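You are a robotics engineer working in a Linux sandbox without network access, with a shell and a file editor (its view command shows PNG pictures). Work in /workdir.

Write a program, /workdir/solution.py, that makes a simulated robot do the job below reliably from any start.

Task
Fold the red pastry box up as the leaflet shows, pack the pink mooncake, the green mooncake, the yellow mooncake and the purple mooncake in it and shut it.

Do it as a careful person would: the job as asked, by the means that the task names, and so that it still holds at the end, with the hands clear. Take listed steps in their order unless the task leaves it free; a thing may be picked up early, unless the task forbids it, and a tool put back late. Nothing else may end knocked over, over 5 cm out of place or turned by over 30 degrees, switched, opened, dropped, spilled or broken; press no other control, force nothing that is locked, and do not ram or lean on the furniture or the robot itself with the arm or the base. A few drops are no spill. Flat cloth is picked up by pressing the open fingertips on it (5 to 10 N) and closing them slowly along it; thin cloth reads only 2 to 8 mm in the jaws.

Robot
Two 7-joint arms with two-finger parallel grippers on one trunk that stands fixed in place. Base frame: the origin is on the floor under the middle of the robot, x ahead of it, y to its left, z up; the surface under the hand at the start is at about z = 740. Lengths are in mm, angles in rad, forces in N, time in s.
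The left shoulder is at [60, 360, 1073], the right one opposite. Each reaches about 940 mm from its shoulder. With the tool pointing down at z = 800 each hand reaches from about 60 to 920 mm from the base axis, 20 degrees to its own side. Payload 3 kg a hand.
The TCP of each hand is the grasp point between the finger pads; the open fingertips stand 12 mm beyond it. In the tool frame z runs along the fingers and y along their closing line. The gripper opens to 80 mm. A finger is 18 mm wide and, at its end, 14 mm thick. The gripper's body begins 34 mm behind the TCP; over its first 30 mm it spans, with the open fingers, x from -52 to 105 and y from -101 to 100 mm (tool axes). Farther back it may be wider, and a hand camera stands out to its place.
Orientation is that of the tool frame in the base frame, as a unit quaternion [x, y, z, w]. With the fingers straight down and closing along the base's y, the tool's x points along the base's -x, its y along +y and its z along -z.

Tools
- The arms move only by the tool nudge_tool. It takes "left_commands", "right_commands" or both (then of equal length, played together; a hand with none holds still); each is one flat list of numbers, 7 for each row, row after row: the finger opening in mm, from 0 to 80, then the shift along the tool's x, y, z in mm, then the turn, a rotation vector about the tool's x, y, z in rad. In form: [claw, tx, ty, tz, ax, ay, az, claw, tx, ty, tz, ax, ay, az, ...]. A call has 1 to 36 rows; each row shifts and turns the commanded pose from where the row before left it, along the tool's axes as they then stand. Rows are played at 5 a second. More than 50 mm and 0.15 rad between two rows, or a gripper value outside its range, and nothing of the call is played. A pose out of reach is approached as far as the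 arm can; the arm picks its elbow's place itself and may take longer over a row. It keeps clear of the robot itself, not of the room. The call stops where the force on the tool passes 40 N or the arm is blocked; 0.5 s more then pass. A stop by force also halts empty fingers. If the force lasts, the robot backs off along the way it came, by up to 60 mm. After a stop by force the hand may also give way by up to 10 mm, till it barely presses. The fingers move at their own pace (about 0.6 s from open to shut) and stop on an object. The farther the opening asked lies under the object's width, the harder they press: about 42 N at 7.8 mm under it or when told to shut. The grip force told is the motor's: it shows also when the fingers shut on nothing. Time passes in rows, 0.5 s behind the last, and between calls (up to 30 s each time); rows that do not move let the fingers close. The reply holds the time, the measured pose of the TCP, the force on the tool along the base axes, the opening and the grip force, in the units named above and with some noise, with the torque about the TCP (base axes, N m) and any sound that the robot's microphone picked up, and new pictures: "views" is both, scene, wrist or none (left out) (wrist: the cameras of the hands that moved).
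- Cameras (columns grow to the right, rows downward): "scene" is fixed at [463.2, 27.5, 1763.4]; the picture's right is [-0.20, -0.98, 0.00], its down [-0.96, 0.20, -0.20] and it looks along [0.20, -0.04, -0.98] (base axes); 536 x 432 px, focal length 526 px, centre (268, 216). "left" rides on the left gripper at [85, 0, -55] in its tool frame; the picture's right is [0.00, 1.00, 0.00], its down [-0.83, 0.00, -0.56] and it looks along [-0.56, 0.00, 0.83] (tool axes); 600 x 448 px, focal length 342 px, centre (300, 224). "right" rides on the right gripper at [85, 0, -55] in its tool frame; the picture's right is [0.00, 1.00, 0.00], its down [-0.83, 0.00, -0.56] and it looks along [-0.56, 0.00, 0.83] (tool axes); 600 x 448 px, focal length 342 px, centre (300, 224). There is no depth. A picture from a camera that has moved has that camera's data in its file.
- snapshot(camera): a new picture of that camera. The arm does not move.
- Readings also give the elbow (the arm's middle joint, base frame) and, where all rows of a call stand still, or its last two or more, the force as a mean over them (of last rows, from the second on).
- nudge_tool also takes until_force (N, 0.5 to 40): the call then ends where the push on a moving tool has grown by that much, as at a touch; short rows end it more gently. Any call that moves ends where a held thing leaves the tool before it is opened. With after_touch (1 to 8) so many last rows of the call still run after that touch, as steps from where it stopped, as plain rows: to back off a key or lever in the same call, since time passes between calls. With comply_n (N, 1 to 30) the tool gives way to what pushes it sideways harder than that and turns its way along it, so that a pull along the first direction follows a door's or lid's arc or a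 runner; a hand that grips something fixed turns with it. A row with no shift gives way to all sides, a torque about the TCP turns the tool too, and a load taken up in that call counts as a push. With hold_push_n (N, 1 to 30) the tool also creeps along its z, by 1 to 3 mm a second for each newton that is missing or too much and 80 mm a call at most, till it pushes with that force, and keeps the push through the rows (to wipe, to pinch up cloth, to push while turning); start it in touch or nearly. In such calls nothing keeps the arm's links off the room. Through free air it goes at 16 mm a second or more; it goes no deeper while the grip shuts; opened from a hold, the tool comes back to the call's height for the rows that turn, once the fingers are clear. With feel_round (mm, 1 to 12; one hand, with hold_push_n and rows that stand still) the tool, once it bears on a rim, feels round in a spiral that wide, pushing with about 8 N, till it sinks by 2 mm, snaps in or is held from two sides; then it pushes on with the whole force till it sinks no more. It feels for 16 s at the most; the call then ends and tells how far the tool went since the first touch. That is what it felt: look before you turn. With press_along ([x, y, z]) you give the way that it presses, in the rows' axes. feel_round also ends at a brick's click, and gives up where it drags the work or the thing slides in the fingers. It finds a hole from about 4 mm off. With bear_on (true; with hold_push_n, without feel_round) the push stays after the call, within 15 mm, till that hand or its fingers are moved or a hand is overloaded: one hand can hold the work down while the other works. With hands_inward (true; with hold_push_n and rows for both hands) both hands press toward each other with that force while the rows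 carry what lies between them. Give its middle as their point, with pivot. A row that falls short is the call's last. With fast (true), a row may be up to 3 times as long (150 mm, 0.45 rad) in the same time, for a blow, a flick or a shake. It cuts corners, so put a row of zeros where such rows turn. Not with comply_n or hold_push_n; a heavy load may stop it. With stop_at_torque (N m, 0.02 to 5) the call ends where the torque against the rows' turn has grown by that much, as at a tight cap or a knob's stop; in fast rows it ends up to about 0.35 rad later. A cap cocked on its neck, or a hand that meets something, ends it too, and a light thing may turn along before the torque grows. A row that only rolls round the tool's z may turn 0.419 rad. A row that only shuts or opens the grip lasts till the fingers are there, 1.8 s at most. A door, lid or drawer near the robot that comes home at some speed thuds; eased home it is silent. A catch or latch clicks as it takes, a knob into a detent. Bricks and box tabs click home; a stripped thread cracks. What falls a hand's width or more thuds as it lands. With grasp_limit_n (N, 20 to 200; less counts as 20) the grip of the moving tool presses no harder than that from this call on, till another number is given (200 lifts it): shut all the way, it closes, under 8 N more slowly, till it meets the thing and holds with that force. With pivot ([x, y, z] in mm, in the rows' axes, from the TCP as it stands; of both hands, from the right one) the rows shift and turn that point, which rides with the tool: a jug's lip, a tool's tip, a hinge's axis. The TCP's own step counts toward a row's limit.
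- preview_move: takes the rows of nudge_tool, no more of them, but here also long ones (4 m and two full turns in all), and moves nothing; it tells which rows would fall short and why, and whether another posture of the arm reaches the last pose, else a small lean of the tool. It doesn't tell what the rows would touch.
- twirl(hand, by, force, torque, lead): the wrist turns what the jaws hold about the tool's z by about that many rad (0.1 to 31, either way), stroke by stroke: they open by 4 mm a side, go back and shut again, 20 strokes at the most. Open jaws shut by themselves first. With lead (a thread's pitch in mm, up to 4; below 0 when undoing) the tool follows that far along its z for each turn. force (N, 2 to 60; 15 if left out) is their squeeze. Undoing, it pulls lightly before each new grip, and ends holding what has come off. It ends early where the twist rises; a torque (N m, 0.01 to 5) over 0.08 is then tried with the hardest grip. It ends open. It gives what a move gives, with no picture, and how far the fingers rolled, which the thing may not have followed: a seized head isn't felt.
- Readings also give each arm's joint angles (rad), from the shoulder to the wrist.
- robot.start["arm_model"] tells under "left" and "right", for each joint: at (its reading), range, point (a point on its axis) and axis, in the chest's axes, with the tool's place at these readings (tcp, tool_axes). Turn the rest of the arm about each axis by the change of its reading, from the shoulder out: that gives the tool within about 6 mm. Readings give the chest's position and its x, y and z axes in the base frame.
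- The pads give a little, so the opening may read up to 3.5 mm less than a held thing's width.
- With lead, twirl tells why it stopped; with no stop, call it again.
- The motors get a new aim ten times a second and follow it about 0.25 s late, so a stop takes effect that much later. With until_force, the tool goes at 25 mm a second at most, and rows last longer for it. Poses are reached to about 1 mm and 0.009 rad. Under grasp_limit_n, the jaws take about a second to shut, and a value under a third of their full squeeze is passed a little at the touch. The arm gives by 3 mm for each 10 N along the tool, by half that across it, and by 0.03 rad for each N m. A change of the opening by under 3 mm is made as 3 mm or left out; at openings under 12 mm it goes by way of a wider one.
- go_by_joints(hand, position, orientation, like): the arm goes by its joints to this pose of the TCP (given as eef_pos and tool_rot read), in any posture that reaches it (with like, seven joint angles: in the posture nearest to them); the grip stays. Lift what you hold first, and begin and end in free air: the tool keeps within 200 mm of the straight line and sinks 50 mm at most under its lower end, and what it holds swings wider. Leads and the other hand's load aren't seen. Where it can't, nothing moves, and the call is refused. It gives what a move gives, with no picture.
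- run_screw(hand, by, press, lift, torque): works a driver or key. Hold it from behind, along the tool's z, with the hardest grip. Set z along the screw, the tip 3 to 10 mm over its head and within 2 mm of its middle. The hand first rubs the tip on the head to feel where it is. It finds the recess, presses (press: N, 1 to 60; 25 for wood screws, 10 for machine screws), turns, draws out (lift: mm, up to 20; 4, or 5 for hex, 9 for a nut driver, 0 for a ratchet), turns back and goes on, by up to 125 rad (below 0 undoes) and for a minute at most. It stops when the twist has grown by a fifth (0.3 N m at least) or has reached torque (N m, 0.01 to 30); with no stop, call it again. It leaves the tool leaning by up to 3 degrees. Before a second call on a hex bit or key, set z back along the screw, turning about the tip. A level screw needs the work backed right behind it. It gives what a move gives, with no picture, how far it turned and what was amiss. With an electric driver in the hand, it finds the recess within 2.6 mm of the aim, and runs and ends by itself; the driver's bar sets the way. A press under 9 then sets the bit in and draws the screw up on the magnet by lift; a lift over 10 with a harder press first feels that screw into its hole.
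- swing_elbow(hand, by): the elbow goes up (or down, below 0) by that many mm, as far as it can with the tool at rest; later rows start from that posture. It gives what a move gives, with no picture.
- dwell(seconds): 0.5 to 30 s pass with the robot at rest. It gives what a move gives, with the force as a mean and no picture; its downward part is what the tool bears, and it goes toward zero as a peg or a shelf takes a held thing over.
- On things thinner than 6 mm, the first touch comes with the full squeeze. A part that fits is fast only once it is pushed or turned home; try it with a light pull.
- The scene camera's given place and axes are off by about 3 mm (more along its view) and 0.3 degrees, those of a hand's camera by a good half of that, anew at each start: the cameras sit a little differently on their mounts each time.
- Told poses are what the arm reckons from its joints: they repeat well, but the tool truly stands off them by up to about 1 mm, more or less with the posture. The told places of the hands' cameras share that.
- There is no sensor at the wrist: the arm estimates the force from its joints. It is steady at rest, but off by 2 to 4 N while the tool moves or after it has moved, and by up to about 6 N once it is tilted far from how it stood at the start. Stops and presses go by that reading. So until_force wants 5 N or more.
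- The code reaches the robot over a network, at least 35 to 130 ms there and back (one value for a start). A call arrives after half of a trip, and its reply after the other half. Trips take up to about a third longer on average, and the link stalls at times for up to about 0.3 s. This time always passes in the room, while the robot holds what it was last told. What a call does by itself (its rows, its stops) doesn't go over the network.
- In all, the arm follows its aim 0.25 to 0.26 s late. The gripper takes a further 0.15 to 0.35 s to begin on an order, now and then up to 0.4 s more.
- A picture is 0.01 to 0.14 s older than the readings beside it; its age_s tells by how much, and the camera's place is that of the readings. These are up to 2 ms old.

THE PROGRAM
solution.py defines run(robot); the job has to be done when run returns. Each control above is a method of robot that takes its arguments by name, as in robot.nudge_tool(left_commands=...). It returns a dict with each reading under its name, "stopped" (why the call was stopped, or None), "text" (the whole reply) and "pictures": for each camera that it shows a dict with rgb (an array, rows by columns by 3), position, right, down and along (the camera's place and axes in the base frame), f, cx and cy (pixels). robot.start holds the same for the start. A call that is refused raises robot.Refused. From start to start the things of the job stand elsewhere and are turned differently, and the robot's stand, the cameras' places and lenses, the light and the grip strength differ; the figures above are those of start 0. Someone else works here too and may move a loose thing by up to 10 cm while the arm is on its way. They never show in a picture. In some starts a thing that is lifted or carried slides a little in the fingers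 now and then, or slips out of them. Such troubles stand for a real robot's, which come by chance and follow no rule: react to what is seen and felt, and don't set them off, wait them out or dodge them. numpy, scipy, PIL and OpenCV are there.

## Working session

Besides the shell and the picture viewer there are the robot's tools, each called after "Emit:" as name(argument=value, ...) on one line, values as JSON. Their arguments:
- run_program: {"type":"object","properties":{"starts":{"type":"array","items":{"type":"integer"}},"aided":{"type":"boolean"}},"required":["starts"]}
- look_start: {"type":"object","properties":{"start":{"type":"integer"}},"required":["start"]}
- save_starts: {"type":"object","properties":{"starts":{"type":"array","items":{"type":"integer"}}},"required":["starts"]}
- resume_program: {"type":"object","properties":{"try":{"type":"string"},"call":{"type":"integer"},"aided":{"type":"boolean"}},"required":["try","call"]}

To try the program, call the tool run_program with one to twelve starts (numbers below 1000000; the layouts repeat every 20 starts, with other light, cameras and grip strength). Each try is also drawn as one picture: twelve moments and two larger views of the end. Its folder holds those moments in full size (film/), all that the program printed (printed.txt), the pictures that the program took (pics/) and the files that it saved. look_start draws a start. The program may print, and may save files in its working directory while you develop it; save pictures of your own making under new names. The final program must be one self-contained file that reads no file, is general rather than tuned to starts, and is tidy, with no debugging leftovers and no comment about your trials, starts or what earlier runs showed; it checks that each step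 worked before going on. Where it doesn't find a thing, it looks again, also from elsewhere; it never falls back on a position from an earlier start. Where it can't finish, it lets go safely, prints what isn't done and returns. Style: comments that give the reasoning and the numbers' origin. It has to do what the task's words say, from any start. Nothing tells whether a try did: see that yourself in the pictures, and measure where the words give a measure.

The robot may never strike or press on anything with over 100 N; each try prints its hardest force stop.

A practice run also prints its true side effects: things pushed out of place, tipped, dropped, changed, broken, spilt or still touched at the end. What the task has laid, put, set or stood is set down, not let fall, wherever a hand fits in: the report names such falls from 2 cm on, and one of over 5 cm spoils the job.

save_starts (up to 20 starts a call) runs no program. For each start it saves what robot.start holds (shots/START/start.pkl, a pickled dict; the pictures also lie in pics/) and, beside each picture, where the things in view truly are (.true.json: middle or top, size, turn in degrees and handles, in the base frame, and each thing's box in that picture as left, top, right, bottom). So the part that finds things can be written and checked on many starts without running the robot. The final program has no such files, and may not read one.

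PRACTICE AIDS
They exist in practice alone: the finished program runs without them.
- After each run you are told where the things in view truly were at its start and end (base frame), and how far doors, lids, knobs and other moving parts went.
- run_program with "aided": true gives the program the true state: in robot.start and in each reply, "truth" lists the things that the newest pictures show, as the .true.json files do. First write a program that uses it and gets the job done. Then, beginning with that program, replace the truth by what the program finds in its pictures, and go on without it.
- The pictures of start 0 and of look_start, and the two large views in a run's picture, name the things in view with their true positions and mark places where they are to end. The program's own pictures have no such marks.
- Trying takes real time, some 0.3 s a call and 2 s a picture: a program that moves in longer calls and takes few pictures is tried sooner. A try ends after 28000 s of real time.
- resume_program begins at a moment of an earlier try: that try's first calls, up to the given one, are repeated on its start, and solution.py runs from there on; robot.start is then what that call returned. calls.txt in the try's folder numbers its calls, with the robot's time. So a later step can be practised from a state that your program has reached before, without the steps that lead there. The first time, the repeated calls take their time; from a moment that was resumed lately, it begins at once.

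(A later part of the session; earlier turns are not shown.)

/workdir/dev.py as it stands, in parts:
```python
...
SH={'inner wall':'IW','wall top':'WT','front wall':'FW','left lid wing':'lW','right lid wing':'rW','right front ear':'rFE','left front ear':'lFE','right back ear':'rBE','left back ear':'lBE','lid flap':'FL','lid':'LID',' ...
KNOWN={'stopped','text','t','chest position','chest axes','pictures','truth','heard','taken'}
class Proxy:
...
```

Emit:
run_program(starts=[110,111,112,115,117], aided=true)

```text
start 110: the program ran to its end; ended at 517 s after 302 calls; force stops 4, the hardest at 53 N; side effects: none; picture: runs/076_start110/film.png
truly, at the start (base frame, mm): red pastry box middle [514.0, 243.0, 750.0], turned 179.0 degrees; pink mooncake middle [430.0, 537.0, 759.0], turned 33.0 degrees; red pastry box inside top [514.0, 241.0, 752.0], turned 179.0 degrees; green mooncake middle [442.0, -214.0, 760.0], turned 21.0 degrees; yellow mooncake middle [674.0, 424.0, 760.0], turned 56.0 degrees; purple mooncake middle [571.0, -209.0, 760.0], turned 93.0 degrees; red pastry box right front ear middle [413.0, 352.0, 750.0], turned to -0.0 degrees (shut 90.0, open 0.0); red pastry box front wall middle [516.0, 351.0, 750.0], turned to -0.0 degrees (shut 90.0, open 0.0); red pastry box wall top middle [517.0, 381.0, 750.0], turned to 0.0 degrees (shut 90.0, open 0.0); red pastry box inner wall middle [517.0, 410.0, 750.0], turned to 0.0 degrees (shut 90.0, open 0.0); red pastry box right side middle [411.0, 245.0, 750.0], turned to -0.0 degrees (shut 90.0, open 0.0); red pastry box left front ear middle [619.0, 349.0, 750.0], turned to -0.0 degrees (shut 90.0, open 0.0); red pastry box left side middle [618.0, 241.0, 750.0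], turned to -0.0 degrees (shut 90.0, open 0.0); red pastry box right lid wing middle [418.0, 30.0, 750.0], turned to 0.0 degrees (shut 90.0, open 0.0); red pastry box right back ear middle [410.0, 137.0, 750.0], turned to 0.0 degrees (shut 90.0, open 0.0); red pastry box lid flap middle [509.0, -67.0, 750.0], turned to 0.0 degrees (shut 90.0, open 0.0)
truly, at the end (base frame, mm): red pastry box middle [483.0, 259.0, 750.0], turned 172.0 degrees; red pastry box inside top [483.0, 257.0, 752.0], turned 172.0 degrees; green mooncake middle [442.0, -214.0, 760.0], turned 21.0 degrees; yellow mooncake middle [676.0, 424.0, 760.0], turned 56.0 degrees; red pastry box inner wall middle [496.0, 356.0, 803.0], turned to 61.4 degrees (shut 90.0, open 0.0); red pastry box wall top middle [500.0, 379.0, 788.0], turned to 53.0 degrees (shut 90.0, open 0.0); red pastry box left back ear middle [520.0, 169.0, 778.0], turned to 79.5 degrees (shut 90.0, open 0.0); red pastry box right front ear middle [447.0, 345.0, 777.0], turned to 86.3 degrees (shut 90.0, open 0.0); red pastry box left front ear middle [542.0, 333.0, 778.0], turned to 84.0 degrees (shut 90.0, open 0.0); red pastry box front wall middle [497.0, 360.0, 768.0], turned to 40.3 degrees (shut 90.0, open 0.0); red pastry box left side middle [560.0, 248.0, 777.0], turned to 87.9 degrees (shut 90.0, open 0.0); maple pastry board middle [514.0, 149.0, 744.0], turned -91.0 degrees; red pastry box right side middle [407.0, 269.0, 777.0], turned to 89.9 degrees (shut 90.0, open 0.0); red pastry box back wall middle [468.0, 152.0, 750.0], turned to -0.0 degrees (shut 90.0, open 0.0); red pastry box right back ear middle [424.0, 183.0, 777.0], turned to 81.1 degrees (shut 90.0, open 0.0); red pastry box left lid wing middle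 [545.0, 33.0, 751.0], turned to 0.1 degrees (shut 90.0, open 0.0)
truly, parts that move: red pastry box right front ear turns from 90 (shut) to 0 (open) degrees: -0 at the start, -52.9 to 144.3 on the way, 86.3 at the end; red pastry box front wall turns from 90 (shut) to 0 (open) degrees: -0 at the start, -0.4 to 90.6 on the way, 40.3 at the end; red pastry box wall top turns from 90 (shut) to 0 (open) degrees: 0 at the start, -0.1 to 98 on the way, 53 at the end; red pastry box inner wall turns from 90 (shut) to 0 (open) degrees: 0 at the start, 0 to 110.4 on the way, 61.4 at the end; red pastry box right side turns from 90 (shut) to 0 (open) degrees: -0 at the start, -0 to 155.6 on the way, 89.9 at the end; red pastry box left front ear turns from 90 (shut) to 0 (open) degrees: -0 at the start, -13.9 to 143.1 on the way, 84 at the end; red pastry box left side turns from 90 (shut) to 0 (open) degrees: -0 at the start, -0 to 150.1 on the way, 87.9 at the end; red pastry box right lid wing turns from 90 (shut) to 0 (open) degrees: 0 at the start, 0 to 0.1 on the way, 0.1 at the end
the near side wall: stopped in row 5 (left hand): the force on the tool passed its limit at 40 N (the readings are from after the stop); the commanded pose is now the measured one
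the front wall: the front wall's tabs did not take
the front wall: stopped in row 4 (left hand): the force on the tool passed its limit at 52 N (the readings are from after the stop); the commanded pose is now the measured one
the front wall: stopped in row 5 (left hand): the force on the tool passed its limit at 50 N (the readings are from after the stop); the commanded pose is now the measured one
the front wall: stopped in row 5 (left hand): the force on the tool passed its limit at 53 N (the readings are from after the stop); the commanded pose is now the measured one

start 111: the program ran to its end; ended at 1099 s after 681 calls; force stops 0; side effects: none; picture: runs/076_start111/film.png
truly, at the start (base frame, mm): red pastry box middle [592.0, 276.0, 750.0], turned 179.0 degrees; pink mooncake middle [494.0, 531.0, 760.0], turned -163.0 degrees; red pastry box inside top [592.0, 274.0, 752.0], turned 179.0 degrees; green mooncake middle [595.0, -204.0, 759.0], turned 23.0 degrees; yellow mooncake middle [735.0, 465.0, 760.0], turned -164.0 degrees; purple mooncake middle [749.0, -154.0, 759.0], turned 172.0 degrees; red pastry box lid flap middle [587.0, -34.0, 750.0], turned to 0.0 degrees (shut 90.0, open 0.0); red pastry box wall top middle [594.0, 414.0, 750.0], turned to 0.0 degrees (shut 90.0, open 0.0); red pastry box inner wall middle [594.0, 443.0, 750.0], turned to 0.0 degrees (shut 90.0, open 0.0); red pastry box lid middle [588.0, 64.0, 750.0], turned to 0.0 degrees (shut 90.0, open 0.0); red pastry box front wall middle [593.0, 384.0, 750.0], turned to -0.0 degrees (shut 90.0, open 0.0); red pastry box right front ear middle [490.0, 385.0, 750.0], turned to -0.0 degrees (shut 90.0, open 0.0); red pastry box left lid wing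 middle [681.0, 59.0, 750.0], turned to 0.0 degrees (shut 90.0, open 0.0); red pastry box right lid wing middle [496.0, 62.0, 750.0], turned to 0.0 degrees (shut 90.0, open 0.0); red pastry box left front ear middle [696.0, 381.0, 750.0], turned to -0.0 degrees (shut 90.0, open 0.0); red pastry box right side middle [489.0, 277.0, 750.0], turned to -0.0 degrees (shut 90.0, open 0.0)
truly, at the end (base frame, mm): red pastry box middle [541.0, 368.0, 751.0], turned 177.0 degrees; pink mooncake middle [571.0, 397.0, 763.0], turned 169.0 degrees; red pastry box inside top [540.0, 366.0, 752.0], turned 177.0 degrees; green mooncake middle [572.0, 349.0, 763.0], turned 74.0 degrees; yellow mooncake middle [518.0, 400.0, 763.0], turned -172.0 degrees; purple mooncake middle [511.0, 354.0, 763.0], turned -60.0 degrees; red pastry box wall top middle [545.0, 446.0, 803.0], turned to 95.0 degrees (shut 90.0, open 0.0); red pastry box inner wall middle [545.0, 442.0, 777.0], turned to 84.2 degrees (shut 90.0, open 0.0); red pastry box front wall middle [545.0, 449.0, 777.0], turned to 89.5 degrees (shut 90.0, open 0.0); red pastry box right side middle [464.0, 372.0, 777.0], turned to 90.2 degrees (shut 90.0, open 0.0); red pastry box left side middle [616.0, 364.0, 777.0], turned to 91.4 degrees (shut 90.0, open 0.0); red pastry box right back ear middle [489.0, 294.0, 777.0], turned to 92.7 degrees (shut 90.0, open 0.0); red pastry box lid flap middle [524.0, 74.0, 771.0], turned to 71.8 degrees (shut 90.0, open 0.0); red pastry box left back ear middle [583.0, 288.0, 776.0], turned to 91.1 degrees (shut 90.0, open 0.0); red pastry box back wall middle [535.0, 260.0, 751.0], turned to 0.3 degrees (shut 90.0, open 0.0); red pastry box left lid wing middle [598.0, 150.0, 771.0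], turned to 96.9 degrees (shut 90.0, open 0.0)
truly, parts that move: red pastry box lid flap turns from 90 (shut) to 0 (open) degrees: 0 at the start, -0.1 to 127.9 on the way, 71.8 at the end; red pastry box wall top turns from 90 (shut) to 0 (open) degrees: 0 at the start, -0.1 to 97.8 on the way, 95 at the end; red pastry box inner wall turns from 90 (shut) to 0 (open) degrees: 0 at the start, 0 to 106.6 on the way, 84.2 at the end; red pastry box lid turns from 90 (shut) to 0 (open) degrees: 0 at the start, -2 to 10.5 on the way, 10.1 at the end; red pastry box front wall turns from 90 (shut) to 0 (open) degrees: -0 at the start, -2.1 to 90.7 on the way, 89.5 at the end; red pastry box right front ear turns from 90 (shut) to 0 (open) degrees: -0 at the start, -50 to 144.4 on the way, 89.6 at the end; red pastry box left lid wing turns from 90 (shut) to 0 (open) degrees: 0 at the start, 0 to 165.7 on the way, 96.9 at the end; red pastry box right lid wing turns from 90 (shut) to 0 (open) degrees: 0 at the start, 0 to 163.9 on the way, 89.3 at the end
packing the green mooncake: the green mooncake is not in the hand
packing the green mooncake: the green mooncake is not in the hand
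packing the green mooncake: the green mooncake is not in the hand
shutting the box: the lid's end was not felt
shutting the box: the lid's end was not felt
shutting the box: the lid's end was not felt
shutting the box: the right hand did not get where it was sent

start 112: the program ran to its end; ended at 1029 s after 601 calls; force stops 2, the hardest at 75 N; side effects: none; picture: runs/076_start112/film.png
truly, at the start (base frame, mm): red pastry box middle [480.0, 186.0, 750.0], turned 180.0 degrees; pink mooncake middle [455.0, 484.0, 757.0], turned -133.0 degrees; red pastry box inside top [480.0, 184.0, 752.0], turned 180.0 degrees; green mooncake middle [387.0, -182.0, 760.0], turned 68.0 degrees; yellow mooncake middle [649.0, 396.0, 758.0], turned 156.0 degrees; purple mooncake middle [635.0, 1.0, 760.0], turned 177.0 degrees; red pastry box wall top middle [481.0, 324.0, 750.0], turned to -0.0 degrees (shut 90.0, open 0.0); red pastry box inner wall middle [481.0, 354.0, 750.0], turned to 0.0 degrees (shut 90.0, open 0.0); red pastry box right front ear middle [377.0, 294.0, 750.0], turned to -0.0 degrees (shut 90.0, open 0.0); red pastry box front wall middle [480.0, 294.0, 750.0], turned to -0.0 degrees (shut 90.0, open 0.0); red pastry box right side middle [376.0, 187.0, 750.0], turned to -0.0 degrees (shut 90.0, open 0.0); red pastry box left front ear middle [583.0, 293.0, 750.0], turned to -0.0 degrees (shut 90.0, open 0.0); red pastry box right lid wing middle [386.0, -28.0, 750.0], turned to 0.0 degrees (shut 90.0, open 0.0); red pastry box lid middle [478.0, -25.0, 750.0], turned to 0.0 degrees (shut 90.0, open 0.0); red pastry box lid flap middle [477.0, -123.0, 750.0], turned to 0.0 degrees (shut 90.0, open 0.0); red pastry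 box left side middle [583.0, 185.0, 750.0], turned to -0.0 degrees (shut 90.0, open 0.0)
truly, at the end (base frame, mm): red pastry box middle [497.0, 215.0, 750.0], turned -179.0 degrees; pink mooncake middle [522.0, 245.0, 763.0], turned -81.0 degrees; red pastry box inside top [497.0, 214.0, 752.0], turned -179.0 degrees; green mooncake middle [470.0, 240.0, 763.0], turned 125.0 degrees; yellow mooncake middle [531.0, 184.0, 763.0], turned 111.0 degrees; purple mooncake middle [471.0, 187.0, 763.0], turned 132.0 degrees; red pastry box wall top middle [495.0, 294.0, 803.0], turned to 94.9 degrees (shut 90.0, open 0.0); red pastry box front wall middle [495.0, 297.0, 777.0], turned to 89.5 degrees (shut 90.0, open 0.0); red pastry box inner wall middle [496.0, 290.0, 777.0], turned to 84.3 degrees (shut 90.0, open 0.0); red pastry box right lid wing middle [431.0, 0.0, 775.0], turned to 90.3 degrees (shut 90.0, open 0.0); red pastry box right front ear middle [449.0, 293.0, 776.0], turned to 89.6 degrees (shut 90.0, open 0.0); red pastry box lid middle [503.0, 4.0, 754.0], turned to -0.8 degrees (shut 90.0, open 0.0); red pastry box right side middle [421.0, 214.0, 777.0], turned to 91.0 degrees (shut 90.0, open 0.0); red pastry box left side middle [574.0, 217.0, 777.0], turned to 90.0 degrees (shut 90.0, open 0.0); maple pastry board middle [479.0, 92.0, 744.0], turned -90.0 degrees; red pastry box right back ear middle [453.0, 138.0, 776.0], turned to 92.8 degrees (shut 90.0, open 0.0)
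truly, parts that move: red pastry box wall top turns from 90 (shut) to 0 (open) degrees: -0 at the start, -0 to 97.7 on the way, 94.9 at the end; red pastry box inner wall turns from 90 (shut) to 0 (open) degrees: 0 at the start, 0 to 102.5 on the way, 84.3 at the end; red pastry box right front ear turns from 90 (shut) to 0 (open) degrees: -0 at the start, -47 to 144.7 on the way, 89.6 at the end; red pastry box front wall turns from 90 (shut) to 0 (open) degrees: -0 at the start, -1.7 to 90.7 on the way, 89.5 at the end; red pastry box right side turns from 90 (shut) to 0 (open) degrees: -0 at the start, -0 to 153.8 on the way, 91 at the end; red pastry box left front ear turns from 90 (shut) to 0 (open) degrees: -0 at the start, -13 to 144.6 on the way, 89.6 at the end; red pastry box right lid wing turns from 90 (shut) to 0 (open) degrees: 0 at the start, 0 to 164.2 on the way, 90.3 at the end; red pastry box lid turns from 90 (shut) to 0 (open) degrees: 0 at the start, -2.9 to 11.1 on the way, -0.8 at the end
the front wall: stopped in row 5 (left hand): the force on the tool passed its limit at 40 N (the readings are from after the stop); the commanded pose is now the measured one
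packing the purple mooncake: the purple mooncake is not in the hand
shutting the box: the lid's end was not felt
shutting the box: the lid's end was not felt
shutting the box: the box is not where it was
shutting the box: stopped in row 4 (right hand): the force on the tool passed its limit at 75 N (the readings are from after the stop); the commanded pose is now the measured one

start 115: the program ran to its end; ended at 1058 s after 627 calls; force stops 0; side effects: none; picture: runs/076_start115/film.png
truly, at the start (base frame, mm): red pastry box middle [642.0, 33.0, 750.0], turned -180.0 degrees; pink mooncake middle [688.0, 290.0, 760.0], turned -124.0 degrees; red pastry box inside top [642.0, 31.0, 752.0], turned -180.0 degrees; green mooncake middle [683.0, -448.0, 758.0], turned 163.0 degrees; yellow mooncake middle [790.0, 296.0, 760.0], turned -77.0 degrees; purple mooncake middle [765.0, -447.0, 759.0], turned -51.0 degrees; red pastry box right lid wing middle [550.0, -182.0, 750.0], turned to 0.0 degrees (shut 90.0, open 0.0); red pastry box lid flap middle [642.0, -277.0, 750.0], turned to 0.0 degrees (shut 90.0, open 0.0); red pastry box lid middle [642.0, -178.0, 750.0], turned to 0.0 degrees (shut 90.0, open 0.0); red pastry box right back ear middle [539.0, -75.0, 750.0], turned to 0.0 degrees (shut 90.0, open 0.0); red pastry box inner wall middle [642.0, 200.0, 750.0], turned to 0.0 degrees (shut 90.0, open 0.0); red pastry box wall top middle [642.0, 171.0, 750.0], turned to 0.0 degrees (shut 90.0, open 0.0); red pastry box front wall middle [642.0, 141.0, 750.0], turned to -0.0 degrees (shut 90.0, open 0.0); red pastry box back wall middle [642.0, -75.0, 750.0], turned to -0.0 degrees (shut 90.0, open 0.0); red pastry box left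 lid wing middle [735.0, -182.0, 750.0], turned to 0.0 degrees (shut 90.0, open 0.0); red pastry box left front ear middle [745.0, 140.0, 750.0], turned to -0.0 degrees (shut 90.0, open 0.0)
truly, at the end (base frame, mm): red pastry box middle [592.0, 275.0, 751.0], turned 178.0 degrees; pink mooncake middle [616.0, 323.0, 763.0], turned -105.0 degrees; red pastry box inside top [592.0, 273.0, 752.0], turned 178.0 degrees; green mooncake middle [616.0, 277.0, 763.0], turned 115.0 degrees; yellow mooncake middle [568.0, 324.0, 763.0], turned -67.0 degrees; purple mooncake middle [561.0, 279.0, 763.0], turned -118.0 degrees; red pastry box wall top middle [595.0, 354.0, 803.0], turned to 92.8 degrees (shut 90.0, open 0.0); red pastry box inner wall middle [594.0, 350.0, 777.0], turned to 86.4 degrees (shut 90.0, open 0.0); red pastry box lid flap middle [582.0, -19.0, 771.0], turned to 72.5 degrees (shut 90.0, open 0.0); red pastry box front wall middle [595.0, 357.0, 777.0], turned to 89.5 degrees (shut 90.0, open 0.0); red pastry box right side middle [516.0, 278.0, 777.0], turned to 90.6 degrees (shut 90.0, open 0.0); red pastry box left side middle [668.0, 272.0, 777.0], turned to 90.3 degrees (shut 90.0, open 0.0); maple pastry board middle [641.0, -65.0, 744.0], turned -90.0 degrees; red pastry box right back ear middle [542.0, 199.0, 777.0], turned to 91.0 degrees (shut 90.0, open 0.0); red pastry box left back ear middle [636.0, 196.0, 777.0], turned to 92.3 degrees (shut 90.0, open 0.0); red pastry box right lid wing middle [512.0, 63.0, 771.0], turned to 89.9 degrees (shut 90.0, open 0.0)
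truly, parts that move: red pastry box right lid wing turns from 90 (shut) to 0 (open) degrees: 0 at the start, 0 to 165.4 on the way, 89.9 at the end; red pastry box lid flap turns from 90 (shut) to 0 (open) degrees: 0 at the start, -0.1 to 128.8 on the way, 72.5 at the end; red pastry box lid turns from 90 (shut) to 0 (open) degrees: 0 at the start, -4.7 to 10.5 on the way, 0.2 at the end; red pastry box right back ear turns from 90 (shut) to 0 (open) degrees: 0 at the start, -48.7 to 158.3 on the way, 91 at the end; red pastry box inner wall turns from 90 (shut) to 0 (open) degrees: 0 at the start, 0 to 109.3 on the way, 86.4 at the end; red pastry box wall top turns from 90 (shut) to 0 (open) degrees: 0 at the start, 0 to 97.6 on the way, 92.8 at the end; red pastry box front wall turns from 90 (shut) to 0 (open) degrees: -0 at the start, -0.3 to 90.6 on the way, 89.5 at the end; red pastry box back wall turns from 90 (shut) to 0 (open) degrees: -0 at the start, -2.3 to 1 on the way, -0.3 at the end
shutting the box: the lid's end was not felt
shutting the box: the lid's end was not felt
shutting the box: the lid's end was not felt
shutting the box: the lid's end was not felt

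start 117: the program ran to its end; ended at 904 s after 541 calls; force stops 0; side effects: none; picture: runs/076_start117/film.png
truly, at the start (base frame, mm): red pastry box middle [500.0, -10.0, 750.0], turned -178.0 degrees; pink mooncake middle [438.0, 289.0, 757.0], turned 159.0 degrees; red pastry box inside top [500.0, -12.0, 752.0], turned -178.0 degrees; green mooncake middle [460.0, -394.0, 760.0], turned 86.0 degrees; yellow mooncake middle [627.0, 223.0, 760.0], turned -49.0 degrees; purple mooncake middle [647.0, -348.0, 760.0], turned -125.0 degrees; red pastry box left lid wing middle [600.0, -221.0, 750.0], turned to 0.0 degrees (shut 90.0, open 0.0); red pastry box lid middle [507.0, -221.0, 750.0], turned to 0.0 degrees (shut 90.0, open 0.0); red pastry box lid flap middle [511.0, -319.0, 750.0], turned to 0.0 degrees (shut 90.0, open 0.0); red pastry box left back ear middle [607.0, -114.0, 750.0], turned to 0.0 degrees (shut 90.0, open 0.0); red pastry box back wall middle [504.0, -118.0, 750.0], turned to -0.0 degrees (shut 90.0, open 0.0); red pastry box right lid wing middle [415.0, -228.0, 750.0], turned to 0.0 degrees (shut 90.0, open 0.0); maple pastry board middle [503.0, -104.0, 744.0], turned -88.0 degrees; red pastry box inner wall middle [494.0, 157.0, 750.0], turned to 0.0 degrees (shut 90.0, open 0.0); red pastry box wall top middle [495.0, 128.0, 750.0], turned to -0.0 degrees (shut 90.0, open 0.0); pastry box leaflet middle [824.0, -129.0, 873.0], turned -97.0 degrees
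truly, at the end (base frame, mm): red pastry box wall top middle [471.0, 105.0, 803.0], turned to 94.8 degrees (shut 90.0, open 0.0); red pastry box lid flap middle [472.0, 97.0, 780.0], turned to 87.3 degrees (shut 90.0, open 0.0); red pastry box front wall middle [471.0, 108.0, 777.0], turned to 89.5 degrees (shut 90.0, open 0.0); red pastry box inner wall middle [472.0, 101.0, 777.0], turned to 84.4 degrees (shut 90.0, open 0.0); red pastry box lid middle [481.0, 20.0, 803.0], turned to 92.5 degrees (shut 90.0, open 0.0); red pastry box right lid wing middle [409.0, 16.0, 782.0], turned to 90.7 degrees (shut 90.0, open 0.0); red pastry box right side middle [404.0, 19.0, 777.0], turned to 90.4 degrees (shut 90.0, open 0.0); red pastry box left lid wing middle [550.0, 31.0, 783.0], turned to 96.2 degrees (shut 90.0, open 0.0); red pastry box left side middle [556.0, 35.0, 777.0], turned to 90.1 degrees (shut 90.0, open 0.0); red pastry box back wall middle [489.0, -55.0, 777.0], turned to 87.9 degrees (shut 90.0, open 0.0); maple pastry board middle [503.0, -104.0, 744.0], turned -88.0 degrees; pastry box leaflet middle [824.0, -129.0, 873.0], turned -97.0 degrees
truly, parts that move: red pastry box left lid wing turns from 90 (shut) to 0 (open) degrees: 0 at the start, 0 to 164.1 on the way, 96.2 at the end; red pastry box lid turns from 90 (shut) to 0 (open) degrees: 0 at the start, -3 to 92.5 on the way, 92.5 at the end; red pastry box lid flap turns from 90 (shut) to 0 (open) degrees: 0 at the start, -0.1 to 128.7 on the way, 87.3 at the end; red pastry box left back ear turns from 90 (shut) to 0 (open) degrees: 0 at the start, -28.7 to 159.9 on the way, 92.1 at the end; red pastry box back wall turns from 90 (shut) to 0 (open) degrees: -0 at the start, -0.9 to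 90.6 on the way, 87.9 at the end; red pastry box right lid wing turns from 90 (shut) to 0 (open) degrees: 0 at the start, 0 to 163.9 on the way, 90.7 at the end; red pastry box inner wall turns from 90 (shut) to 0 (open) degrees: 0 at the start, 0 to 109.3 on the way, 84.4 at the end; red pastry box wall top turns from 90 (shut) to 0 (open) degrees: -0 at the start, -0.1 to 97.7 on the way, 94.8 at the end
packing the pink mooncake: the pink mooncake is not in the hand
packing the yellow mooncake: the yellow mooncake has moved
```

```bash
cd /workdir && ./st 076_start115 15 45; echo; W=140 ./st 076_start110 5 62
```

```text
/workdir/runs/076_start115
STEP 15 shutting the box call 470
471 travel<overview:623 t839 l e0,-1,0 F-1,2,-3 r e0,0,0 F0,0,1 | 
472 travel<overview:624 t840 l e0,-1,0 F-1,2,-3 r e0,0,0 F0,0,1 | 
FIT moved 0.2 err 1.0,-1.3,-0.1 
475 travel<pin:623 t845 l e-1,-1,1 F-2,0,-2 w58.9/0.1 r e1,1,0 F-1,0,1 | 
476 travel<pin:624 t846 l e-1,-1,0 F0,0,-2 w58.9/0.1 r e1,1,0 F1,-1,1 | 
477 hold<pin:636 t847 l e-1,-1,0 F-2,0,-1 w58.9/0.1 | 
478 hold<pin:639 t849 l e1,-1,5 F-1,-1,14 w58.6/0.1 | 
479 hold<pin:641 t849 l e1,-1,8 F-2,-1,24 w58.6/0.0 | 
FIT moved 0.6 err 1.5,-1.5,-0.4 
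481 travel<back_wall:623 t852 (l e1,-1,8 F-3,-2,23 r e0,0,0 F-1,-2,1 w37.6/0.0 | 
482 travel<back_wall:623 t854 (l e1,-1,8 F-3,-1,23 r e0,0,0 F0,-1,0 w25.6/0.2 | 
483 travel<back_wall:624 t855 (l e1,-1,8 F-3,-2,23 r e-1,0,0 F2,-1,1 w25.6/0.1 | 
484 back_wall<shut:1366 t856 (l e1,-1,8 F-3,-1,23 r e0,1,1 F-4,-2,5 w4.2/5.4 | rW=96
485 back_wall<shut:1367 t860 r e2,1,0 F1,1,2 w2.9/20.7 | IW=85 WT=95 rW=90 LID=10 box=573,152,767,180,t12 pi=599,180,774,t12 gr=600,124,786,t12 ye=547
486 dwell<back_wall:554 t863 | 
487 back_wall<shut:1369 t864 r e2,1,0 F1,0,3 | box=573,149,750,180,t0 pi=599,176,763,t0 gr=600,121,763,t0 ye=547,176,763,t0 pu=545,121,763,t0
488 back_wall<shut:1370 t865 r e2,2,0 F-1,1,3 | 
489 travel<raise_lid:623 t868 r e2,1,1 F-1,0,1 | 
490 travel<raise_lid:624 t869 r e2,1,1 F0,1,1 | 
491 travel<raise_lid:623 t871 r e0,1,0 F1,-2,0 | 
492 travel<raise_lid:624 t872 r e0,1,0 F0,-1,-1 | 
493 raise_lid<shut:1378 t873 r e0,0,0 F0,-1,-1 | 
494 raise_lid<shut:1378 t874 r e1,0,0 F1,-1,-1 | 
495 raise_lid<shut:1378 t875 r e0,0,-1 F2,-1,-3 | LID=-0
496 raise_lid<shut:1378 t876 r e0,0,-1 F1,-1,-1 | 
497 raise_lid<shut:1378 t876 r e0,0,-1 F0,-1,-1 | 
498 raise_lid<shut:1378 t877 r e1,0,0 F2,1,0 | 
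499 raise_lid<shut:1378 t878 r e1,0,0 F2,-2,-2 | 
500 raise_lid<shut:1378 t879 r e0,0,0 F3,-1,-1 | 
501 raise_lid<shut:1378 t880 r e0,0,0 F2,0,0 | 
502 raise_lid<shut:1378 t881 r e1,0,0 F1,0,0 | 
503 raise_lid<shut:1378 t882 r e1,0,0 F1,0,0 | 
504 raise_lid<shut:1378 t882 r e0,0,0 F0,0,-1 | 
505 raise_lid<shut:1378 t883 r e0,-1,0 F2,-1,0 | 
PRINT shutting the box: the lid's end was not felt
506 let_go:1462 t885 l e-1,-1,0 F-1,0,-2 w58.9/0.0 | 
507 let_go:1463 t886 l e-2,-1,0 F-1,1,-1 w58.9/0.0 | 
508 let_go:1462 t888 r e1,0,1 F1,0,0 | 
509 let_go:1463 t890 r e1,0,0 F2,1,0 | 
510 travel<overview:623 t894 l e-1,0,0 F-2,1,-1 r e1,0,1 F-1,-1,1 | 
511 travel<overview:624 t895 l e-1,0,0 F-2,1,-1 r e1,0,1 F-1,-1,1 | 
FIT moved 40.4 err 0.7,-1.4,-0.0 
514 travel<pin:623 t900 l e-1,-1,0 F-2,-1,-1 w58.9/0.1 r e1,0,0 F0,0,0 | 
515 travel<pin:624 t901 l e-1,-1,0 F-1,0,-2 w58.9/0.1 r e1,0,0 F0,-1,2 | 

/workdir/runs/076_start110
STEP 5 the front wall call 163
164 travel<overview:623 t309 l e-2,0,0 F1,1,0 r e1,0,0 F0,-1,1 stops so far=1, the hardest at 40 N | 
165 travel<overview:624 t310 l e-2,0,0 F0,0,0 r e1,0,0 F0,-1,1 stops so far=1, the hardest at 40 N | 
FIT moved 1.2 err 0.3,0.4,-0.0 
PLAN None lack 0.0 []
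168 travel<front_wall:623 t315 l e0,0,0 F-1,0,0 r e0,1,0 F1,-3,0 stops so far=1, the hardest at 40 N | 
169 travel<front_wall:624 t316 l e0,0,0 F0,0,0 r e0,0,-1 F0,-3,0 stops so far=1, the hardest at 40 N | 
170 front_wall:1085 t318 r e1,0,1 F0,-2,-1 w2.9/26.3 stops so far=1, the hardest at 40 N | lS=90
171 front_wall:1086 t319 r e1,0,6 F-2,-2,9 w2.9/26.0 stops so far=1, the hardest at 40 N | 
FIT moved 1.5 err -1.6,-0.6,0.0 front wall 2(-0) wall top -2(-0)
173 travel<feel_edge:623 t323 l e0,-1,0 F0,-1,1 (r e1,0,6 F-2,-3,9 stops so far=1, the hardest at 40 N | box=492,242,750,180,t0
174 travel<feel_edge:624 t324 l e0,-1,0 F1,0,0 (r e1,0,6 F0,-2,8 stops so far=1, the hardest at 40 N | 
175 feel_edge<front_wall:936 t326 l e0,0,2 F-1,0,7 stops so far=1, the hardest at 40 N | 
176 feel_edge<front_wall:946 t328 l e-1,1,0 F0,6,0 (r e2,-1,5 F0,-5,8 stops so far=1, the hardest at 40 N | box=492,240,750,181,t0
177 feel_edge<front_wall:946 t329 l e-2,1,0 F0,7,1 (r e2,-1,5 F1,-6,9 stops so far=1, the hardest at 40 N | 
178 lift<front_wall:1079 t335 l e-1,2,0 F0,6,2 (r e3,-3,5 F1,-10,9 stops so far=1, the hardest at 40 N | IW=4 WT=8 box=493,238,750,181,t0
179 front_wall:1094 t336 l e-1,-1,0 F1,-1,1 (r e2,0,5 F1,-6,9 stops so far=1, the hardest at 40 N | IW=1 WT=5 box=493,241,750,180,t0
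180 travel<feel_edge:623 t337 l e-1,-1,0 F1,1,1 (r e2,0,5 F1,-4,9 stops so far=1, the hardest at 40 N | 
181 travel<feel_edge:624 t339 l e-2,-1,1 F0,0,1 (r e2,0,5 F1,-4,9 stops so far=1, the hardest at 40 N | 
182 feel_edge<front_wall:936 t340 l e1,-1,2 F0,-2,6 (r e2,0,5 F1,-4,9 stops so far=1, the hardest at 40 N | 
183 feel_edge<front_wall:946 t342 l e0,1,0 F0,5,1 (r e2,0,5 F1,-3,9 stops so far=1, the hardest at 40 N | 
184 feel_edge<front_wall:946 t343 l e0,2,0 F-1,6,2 (r e2,0,5 F0,-4,9 stops so far=1, the hardest at 40 N | 
185 lift<front_wall:1079 t351 l e0,-1,0 F1,1,1 (r e2,0,5 F1,-4,9 stops so far=1, the hardest at 40 N | IW=8 WT=13 FW=63 rFE=86 lFE=88
187 front_wall:1103 t354 l e0,0,1 F0,2,3 (r e2,0,5 F1,-5,8 stops so far=1, the hardest at 40 N | IW=10 WT=73 FW=91 rFE=97 lFE=94
188 front_wall:1105 t357 l e0,0,0 F0,-2,4 w40.3/0.7 (r e2,0,5 F0,-3,9 stops so far=1, the hardest at 40 N | IW=47 WT=98 rFE=92 lFE=90 rS=90
189 front_wall:1106 t360 l e0,-1,0 F2,-4,4 w21.2/16.3 (r e1,2,5 F1,1,8 stops so far=1, the hardest at 40 N | IW=77 WT=87 rFE=90 box=493,244,
190 front_wall:1109 t361 r e0,2,1 F3,3,1 w2.9/26.6 stops so far=1, the hardest at 40 N | IW=79
191 front_wall:1110 t363 r e0,2,1 F0,-2,1 stops so far=1, the hardest at 40 N | IW=88 WT=79
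192 front_wall:1111 t364 r e0,0,0 F0,-2,0 stops so far=1, the hardest at 40 N | 
193 bear_down<seat_tabs:1128 t366 l e0,0,7 F-4,0,19 w18.4/14.8 stops so far=1, the hardest at 40 N | IW=90 WT=77
194 bear_down<seat_tabs:1128 t367 l e0,0,6 F-4,3,17 w13.7/16.2 stops so far=1, the hardest at 40 N | IW=103 WT=71 box=492,242,750,180,t0
195 bear_down<seat_tabs:1128 t368 l e0,0,8 F-5,4,20 w13.7/16.3 stops so far=1, the hardest at 40 N | 
196 bear_down<seat_tabs:1128 t368 l e0,0,9 F-4,4,25 w13.7/16.0 stops so far=1, the hardest at 40 N | 
197 bear_down<seat_tabs:1128 t369 l e0,0,11 F-5,4,28 w13.3/15.3 stops so far=1, the hardest at 40 N | 
198 seat_tabs<front_wall:1138 t371 l e-1,0,-1 F0,-1,0 w9.4/17.2 stops so far=1, the hardest at 40 N | IW=110 box=492,240,752,180,t0
199 seat_tabs<front_wall:1139 t373 l e0,0,-1 F0,-1,1 w14.0/8.3 stops so far=1, the hardest at 40 N | IW=103 box=492,242,751,180,t0
200 bear_down<seat_tabs:1128 t375 l e0,0,4 F-3,0,11 w14.8/2.4 stops so far=1, the hardest at 40 N | 
201 bear_down<seat_tabs:1128 t375 l e0,0,6 F-5,0,16 w14.8/1.9 stops so far=1, the hardest at 40 N | 
202 bear_down<seat_tabs:1128 t376 l e0,0,7 F-3,0,18 w14.8/1.8 stops so far=1, the hardest at 40 N | 
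203 bear_down<seat_tabs:1128 t377 l e0,0,9 F-5,1,24 w14.8/2.5 stops so far=1, the hardest at 40 N | 
204 bear_down<seat_tabs:1128 t378 l e1,0,10 F-6,1,27 w14.8/2.0 stops so far=1, the hardest at 40 N | 
205 seat_tabs<front_wall:1143 t379 l e1,0,10 F-6,1,26 w14.4/17.8 stops so far=1, the hardest at 40 N | 
206 bear_down<seat_tabs:1128 t380 l e1,0,4 F-2,0,15 w14.0/17.3 stops so far=1, the hardest at 40 N | 
207 bear_down<seat_tabs:1128 t381 l e1,0,6 F-3,0,18 w13.7/16.6 stops so far=1, the hardest at 40 N | 
208 bear_down<seat_tabs:1128 t382 l e1,0,7 F-4,1,19 w13.7/16.8 stops so far=1, the hardest at 40 N | 
209 bear_down<seat_tabs:1128 t382 l e1,0,9 F-4,1,25 w13.7/16.3 stops so far=1, the hardest at 40 N | 
210 bear_down<seat_tabs:1128 t383 l e1,0,10 F-6,1,27 w13.7/15.6 stops so far=1, the hardest at 40 N | 
211 bear_down<seat_tabs:1128 t384 l e1,0,12 F-7,4,34 w13.7/15.8 stops so far=1, the hardest at 40 N | pi=431,539,758,t18
212 seat_tabs<front_wall:1138 t385 l e-1,0,0 F1,0,1 w13.0/14.5 stops so far=1, the hardest at 40 N | 
213 seat_tabs<front_wall:1139 t387 l e0,0,0 F1,0,1 w15.1/5.1 stops so far=1, the hardest at 40 N | IW=100
214 bear_down<seat_tabs:1128 t388 l e0,0,4 F-3,-1,12 w15.5/6.0 stops so far=1, the hardest at 40 N | 
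215 bear_down<seat_tabs:1128 t389 l e0,0,6 F-4,0,16 w15.5/6.2 stops so far=1, the hardest at 40 N | 
216 bear_down<seat_tabs:1128 t390 l e0,0,7 F-6,0,19 w15.5/6.1 stops so far=1, the hardest at 40 N | 
217 bear_down<seat_tabs:1128 t390 l e0,0,9 F-4,0,24 w15.5/5.3 stops so far=1, the hardest at 40 N | 
218 bear_down<seat_tabs:1128 t391 l e1,0,10 F-6,0,27 w15.5/5.5 stops so far=1, the hardest at 40 N | 
219 bear_down<seat_tabs:1128 t392 l e1,0,12 F-6,0,31 w15.5/5.9 stops so far=1, the hardest at 40 N | 
220 seat_tabs<front_wall:1143 t393 l e1,0,12 F-6,1,33 w15.1/16.9 stops so far=1, the hardest at 40 N | 
221 bear_down<seat_tabs:1128 t395 l e1,0,4 F0,-1,11 w14.8/16.2 stops so far=1, the hardest at 40 N | 
222 bear_down<seat_tabs:1128 t395 l e1,0,6 F-2,0,14 w14.8/15.6 stops so far=1, the hardest at 40 N | 
223 bear_down<seat_tabs:1128 t396 l e1,0,7 F-4,0,18 w14.8/15.2 stops so far=1, the hardest at 40 N | 
224 bear_down<seat_tabs:1128 t397 l e1,0,9 F-3,0,21 w14.8/15.5 stops so far=1, the hardest at 40 N | 
225 bear_down<seat_tabs:1128 t398 l e1,0,10 F-5,0,28 w14.4/14.6 stops so far=1, the hardest at 40 N | 
```

```bash
cd /workdir && sed -i "s/KNOWN={'stopped',/KNOWN={'stops so far','stopped',/" dev.py && sed -i 's/| grep -v "t0/| sed "s, stops so far=[^|]*N,," | grep -v "t0/' st && W=130 ./st 076_start110 1 50 | tail -36; echo; W=130 ./st 076_start111 12 200 | grep -v "travel<overview\|let_go" | head -70
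```

```text
FIT moved 0.5 err -0.2,0.4,0.1 
24 travel<feel_edge:623 t34 l e-2,0,0 F0,0,1 (r e4,2,13 F3,1,25 | 
25 travel<feel_edge:624 t36 l e-2,1,-1 F1,0,2 (r e4,2,13 F3,1,25 | 
26 feel_edge<prise:936 t37 l e0,0,2 F1,-1,1 w9.4/0.4 (the readings are from  | 
PRINT the near side wall: stopped in row 5 (left hand): the force on the tool passed its limit at 40 N (the readings are from afte
27 let_go:1462 t38 l e0,0,-1 F-1,0,0 | box=521,241,750,178,t0
28 let_go:1463 t41 l e-1,-1,0 F0,0,-1 | 
29 let_go:1462 t42 r e0,0,-1 F1,-2,0 | 
30 let_go:1463 t45 r e0,1,-2 F2,-2,-1 | 
31 travel<overview:623 t49 l e0,0,1 F1,0,0 r e0,1,-2 F2,-1,0 | 
32 travel<overview:624 t50 l e0,-1,0 F-1,-1,0 r e0,1,-1 F2,-1,-1 | 
FIT moved 6.9 err -0.4,0.3,0.0 
PLAN None lack 0.0 []
35 travel<pin:623 t54 l e-1,0,0 F0,-1,0 r e0,-1,0 F0,-1,0 | 
36 travel<pin:624 t56 l e-1,0,0 F0,-1,0 r e1,-1,0 F1,-2,0 | 
37 hold<pin:636 t57 r e0,1,0 F1,-1,0 | 
38 hold<pin:639 t58 r e1,2,10 F-3,-3,20 | 
39 hold<pin:641 t58 r e4,3,13 F3,0,24 | 
FIT moved 0.2 err -0.7,0.4,0.0 
41 travel<feel_edge:623 t62 l e0,0,0 F0,-1,0 w2.2/0.0 (r e4,3,13 F3,1,24 | 
42 travel<feel_edge:624 t63 l e-1,1,0 F-1,-2,0 (r e4,3,13 F2,0,25 | 
43 feel_edge<prise:936 t65 l e0,0,2 F-1,0,5 (r e4,3,13 F2,0,25 | 
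44 feel_edge<prise:946 t67 l e-2,0,0 F-8,-2,3 (r e4,3,13 F3,0,24 | 
45 feel_edge<prise:946 t68 l e-3,0,0 F-8,0,0 (r e4,2,13 F3,-1,25 | box=523,241,751,178,t0
46 feel_edge<prise:946 t68 l e-4,0,0 F-11,0,5 (r e4,2,13 F4,0,24 | 
47 prise<side_panel:957 t72 l e-1,0,-1 F-6,1,1 (r e5,2,13 F6,-1,24 | rS=48 box=527,240,752,177,t1
48 side_panel<side_wall:1001 t74 l e0,-1,0 F0,-1,2 (r e5,2,13 F6,0,24 | rS=20
49 crease<side_panel:967 t76 l e1,0,0 F-2,-1,-1 (r e5,2,13 F5,-1,24 | rS=25
50 crease<side_panel:969 t83 l e0,-2,9 F-10,1,22 (r e5,1,13 F6,0,24 | rFE=-29 rBE=-29 rS=150 box=527,240,750,177,t0
51 dwell<crease:554 t87 (l e2,-1,7 F-4,0,14 (r e5,1,13 F6,-1,24 | rFE=-53 rBE=-53 rS=156
52 crease<side_panel:971 t90 l e2,-1,0 F1,0,0 (r e5,1,13 F4,-1,25 | rFE=-24 rBE=-24 rS=90
53 travel<look:623 t92 l e3,-2,-1 F-1,-1,0 (r e5,1,13 F4,-2,25 | 
54 travel<look:624 t93 l e3,-2,-1 F0,-1,0 (r e5,1,13 F4,-1,25 | 
FIT moved 5.2 err -0.5,0.3,0.1 near wall 89(90) near front ear -25(-24) near back ear -23(-24)
56 release<side_panel:648 t95 r e0,0,-1 F1,-1,0 | box=525,240,750,177,t0
57 release<side_panel:649 t96 r e0,0,0 F0,-2,-1 | 

/workdir/runs/076_start111
STEP 12 packing the green mooncake call 381
FIT moved 0.1 err 1.1,-1.7,-0.1 
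386 travel<pick:623 t694 l e0,1,-1 F0,0,-1 | 
387 travel<pick:624 t695 l e0,0,0 F0,0,-1 | 
388 travel<pick:623 t698 r e-1,0,-1 F0,4,-2 | 
389 travel<pick:624 t700 r e-1,1,-2 F0,4,-3 | 
391 travel<pick:623 t701 r e0,0,0 F1,1,-1 | 
392 travel<pick:624 t702 r e0,0,0 F1,1,-1 | 
394 pick<pack:1267 t705 r e-1,-1,-1 F4,3,0 | 
395 pick<pack:1271 t706 r e-1,-1,-1 F4,2,0 | 
396 pick<pack:1272 t707 r e-1,-1,-1 F4,1,0 w42.4/19.8 | 
397 pick<pack:1275 t709 r e-1,0,-1 F2,2,-2 w46.0/2.2 | gr=594,-207,761,t17
398 pick<pack:1283 t710 r e-1,0,0 F2,1,-2 | gr=595,-211,757,t15
PRINT packing the green mooncake: the green mooncake is not in the hand
FIT moved 0.1 err 1.0,-1.6,-0.0 
408 travel<pick:623 t724 l e0,0,0 F0,1,0 | 
409 travel<pick:624 t724 l e0,0,0 F0,1,0 | 
410 travel<pick:623 t728 r e-1,0,0 F2,2,-2 | 
411 travel<pick:624 t730 r e-1,1,0 F2,1,-1 | 
413 travel<pick:623 t731 r e-1,0,0 F-1,3,-2 | 
414 travel<pick:624 t732 r e-1,-1,0 F0,3,-1 | 
416 pick<pack:1267 t735 r e-1,0,0 F0,1,-1 | 
417 pick<pack:1271 t736 r e-1,0,0 F0,1,-1 | 
418 pick<pack:1272 t737 r e-1,0,0 F0,1,-1 w42.4/19.9 | 
419 pick<pack:1275 t739 r e0,0,0 F1,2,-1 w43.6/21.2 | gr=595,-211,760,t15
420 pick<pack:1283 t741 r e-1,0,0 F3,1,-2 | gr=595,-212,757,t15
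PRINT packing the green mooncake: the green mooncake is not in the hand
FIT moved 0.2 err 1.1,-1.8,-0.1 
430 travel<pick:623 t754 l e0,0,0 F0,1,-1 | 
431 travel<pick:624 t755 l e0,0,0 F0,1,-1 | 
432 travel<pick:623 t759 r e0,0,0 F0,3,0 | 
433 travel<pick:624 t760 r e-1,0,0 F-1,2,0 | 
435 travel<pick:623 t761 r e0,0,1 F2,2,-2 | 
436 travel<pick:624 t762 r e0,0,1 F3,1,-3 | 
438 pick<pack:1267 t765 r e0,0,0 F0,2,-2 | 
439 pick<pack:1271 t766 r e0,0,0 F0,2,-2 | 
440 pick<pack:1272 t767 r e0,0,0 F0,2,-2 w42.4/19.9 | 
441 pick<pack:1275 t769 r e0,-1,0 F0,0,-2 w42.8/19.1 | 
442 pick<pack:1283 t771 r e-1,0,0 F2,4,0 | 
PRINT packing the green mooncake: the green mooncake is not in the hand
FIT moved 0.1 err 1.2,-1.8,-0.1 
452 travel<pick:623 t784 l e0,0,0 F1,0,-2 | 
453 travel<pick:624 t785 l e0,-1,1 F0,0,-2 | 
454 travel<pick:623 t788 r e0,1,1 F2,2,1 | 
455 travel<pick:624 t790 r e0,0,0 F2,2,0 | 
457 travel<pick:623 t791 r e0,0,0 F1,2,-1 | 
458 travel<pick:624 t792 r e0,0,0 F1,2,-1 | 
460 pick<pack:1267 t795 r e-1,0,0 F1,2,0 | 
461 pick<pack:1271 t796 r e-1,0,0 F2,2,0 | 
462 pick<pack:1272 t797 r e-1,0,0 F2,2,0 w42.4/19.8 | 
463 pick<pack:1275 t799 r e-1,0,1 F2,0,-3 w55.6/0.0 | 
464 pick<pack:1275 t800 r e-1,0,1 F2,0,-3 w44.8/4.3 | 
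465 pick<pack:1283 t802 r e-1,0,-1 F2,2,-1 w44.8/4.5 | gr=595,-212,815,t15
467 travel<pack:623 t806 r e1,0,1 F-1,3,0 w44.8/3.9 | gr=548,175,817,t13
468 travel<pack:624 t807 r e1,0,1 F-1,2,-1 w44.8/4.5 | 
FIT moved 3.0 err -0.3,0.9,0.3 
471 set_down<pack:1301 t809 r e0,0,0 F1,0,2 w44.8/4.1 | gr=548,175,766,t6
472 set_down<pack:1302 t810 r e0,1,3 F0,-1,5 w44.8/4.9 | gr=548,175,763,t0
473 set_down<pack:1303 t812 r e0,0,3 F0,0,-1 | 
474 set_down<pack:1305 t814 r e0,0,1 F2,2,-2 | 
FIT moved 0.1 err 1.3,-1.5,-0.1 
```

```bash
cd /workdir && for r in runs/071* runs/074* runs/076*; do echo -n "$r: "; awk '/^STEP 15/{p=1} p' $r/log.txt | grep -E "back_wall<|raise_lid<|lower_lid<" | grep -E "box=.*,t[1-9]" | sed -E 's/^[0-9]+ ([a-z_]+)<shut:([0-9]+) t[0-9]+ (\([lr] e[^ ]* F[^ ]*)?.*(box=[^ ]*).*/\1 \3 \4;/' | head -4 | tr '\n' ' '; echo; done
```

```text
runs/071_start0: 
runs/071_start1: back_wall (l e2,1,8 F0,-1,21 box=572,192,752,185,t1; 
runs/071_start2: back_wall (l e1,1,7 F-2,1,23 box=505,65,752,179,t1; 
runs/071_start4: 
runs/074_start13: back_wall (l e2,1,8 F-2,4,22 box=512,93,752,181,t1; 
runs/074_start14: back_wall (l e2,2,7 F0,1,19 box=582,150,752,185,t1; 
runs/074_start19: 
runs/074_start6: back_wall  box=603,-129,752,347,t1; 
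runs/074_start7: 
runs/074_start8: 
runs/076_start110: 
runs/076_start111: back_wall  box=524,250,768,178,t12; back_wall  box=529,290,767,178,t12; back_wall  box=535,330,768,177,t12; back_wall  box=541,370,768,177,t13; 
runs/076_start112: back_wall  box=496,167,759,180,t6; back_wall  box=497,218,768,181,t12; 
runs/076_start115: back_wall  box=573,152,767,180,t12; back_wall  box=579,192,768,179,t12; back_wall  box=586,231,768,178,t12; back_wall  box=592,278,764,178,t16; 
runs/076_start117: back_wall (l e2,-1,8 F0,2,21 box=481,23,752,186,t1; 
```

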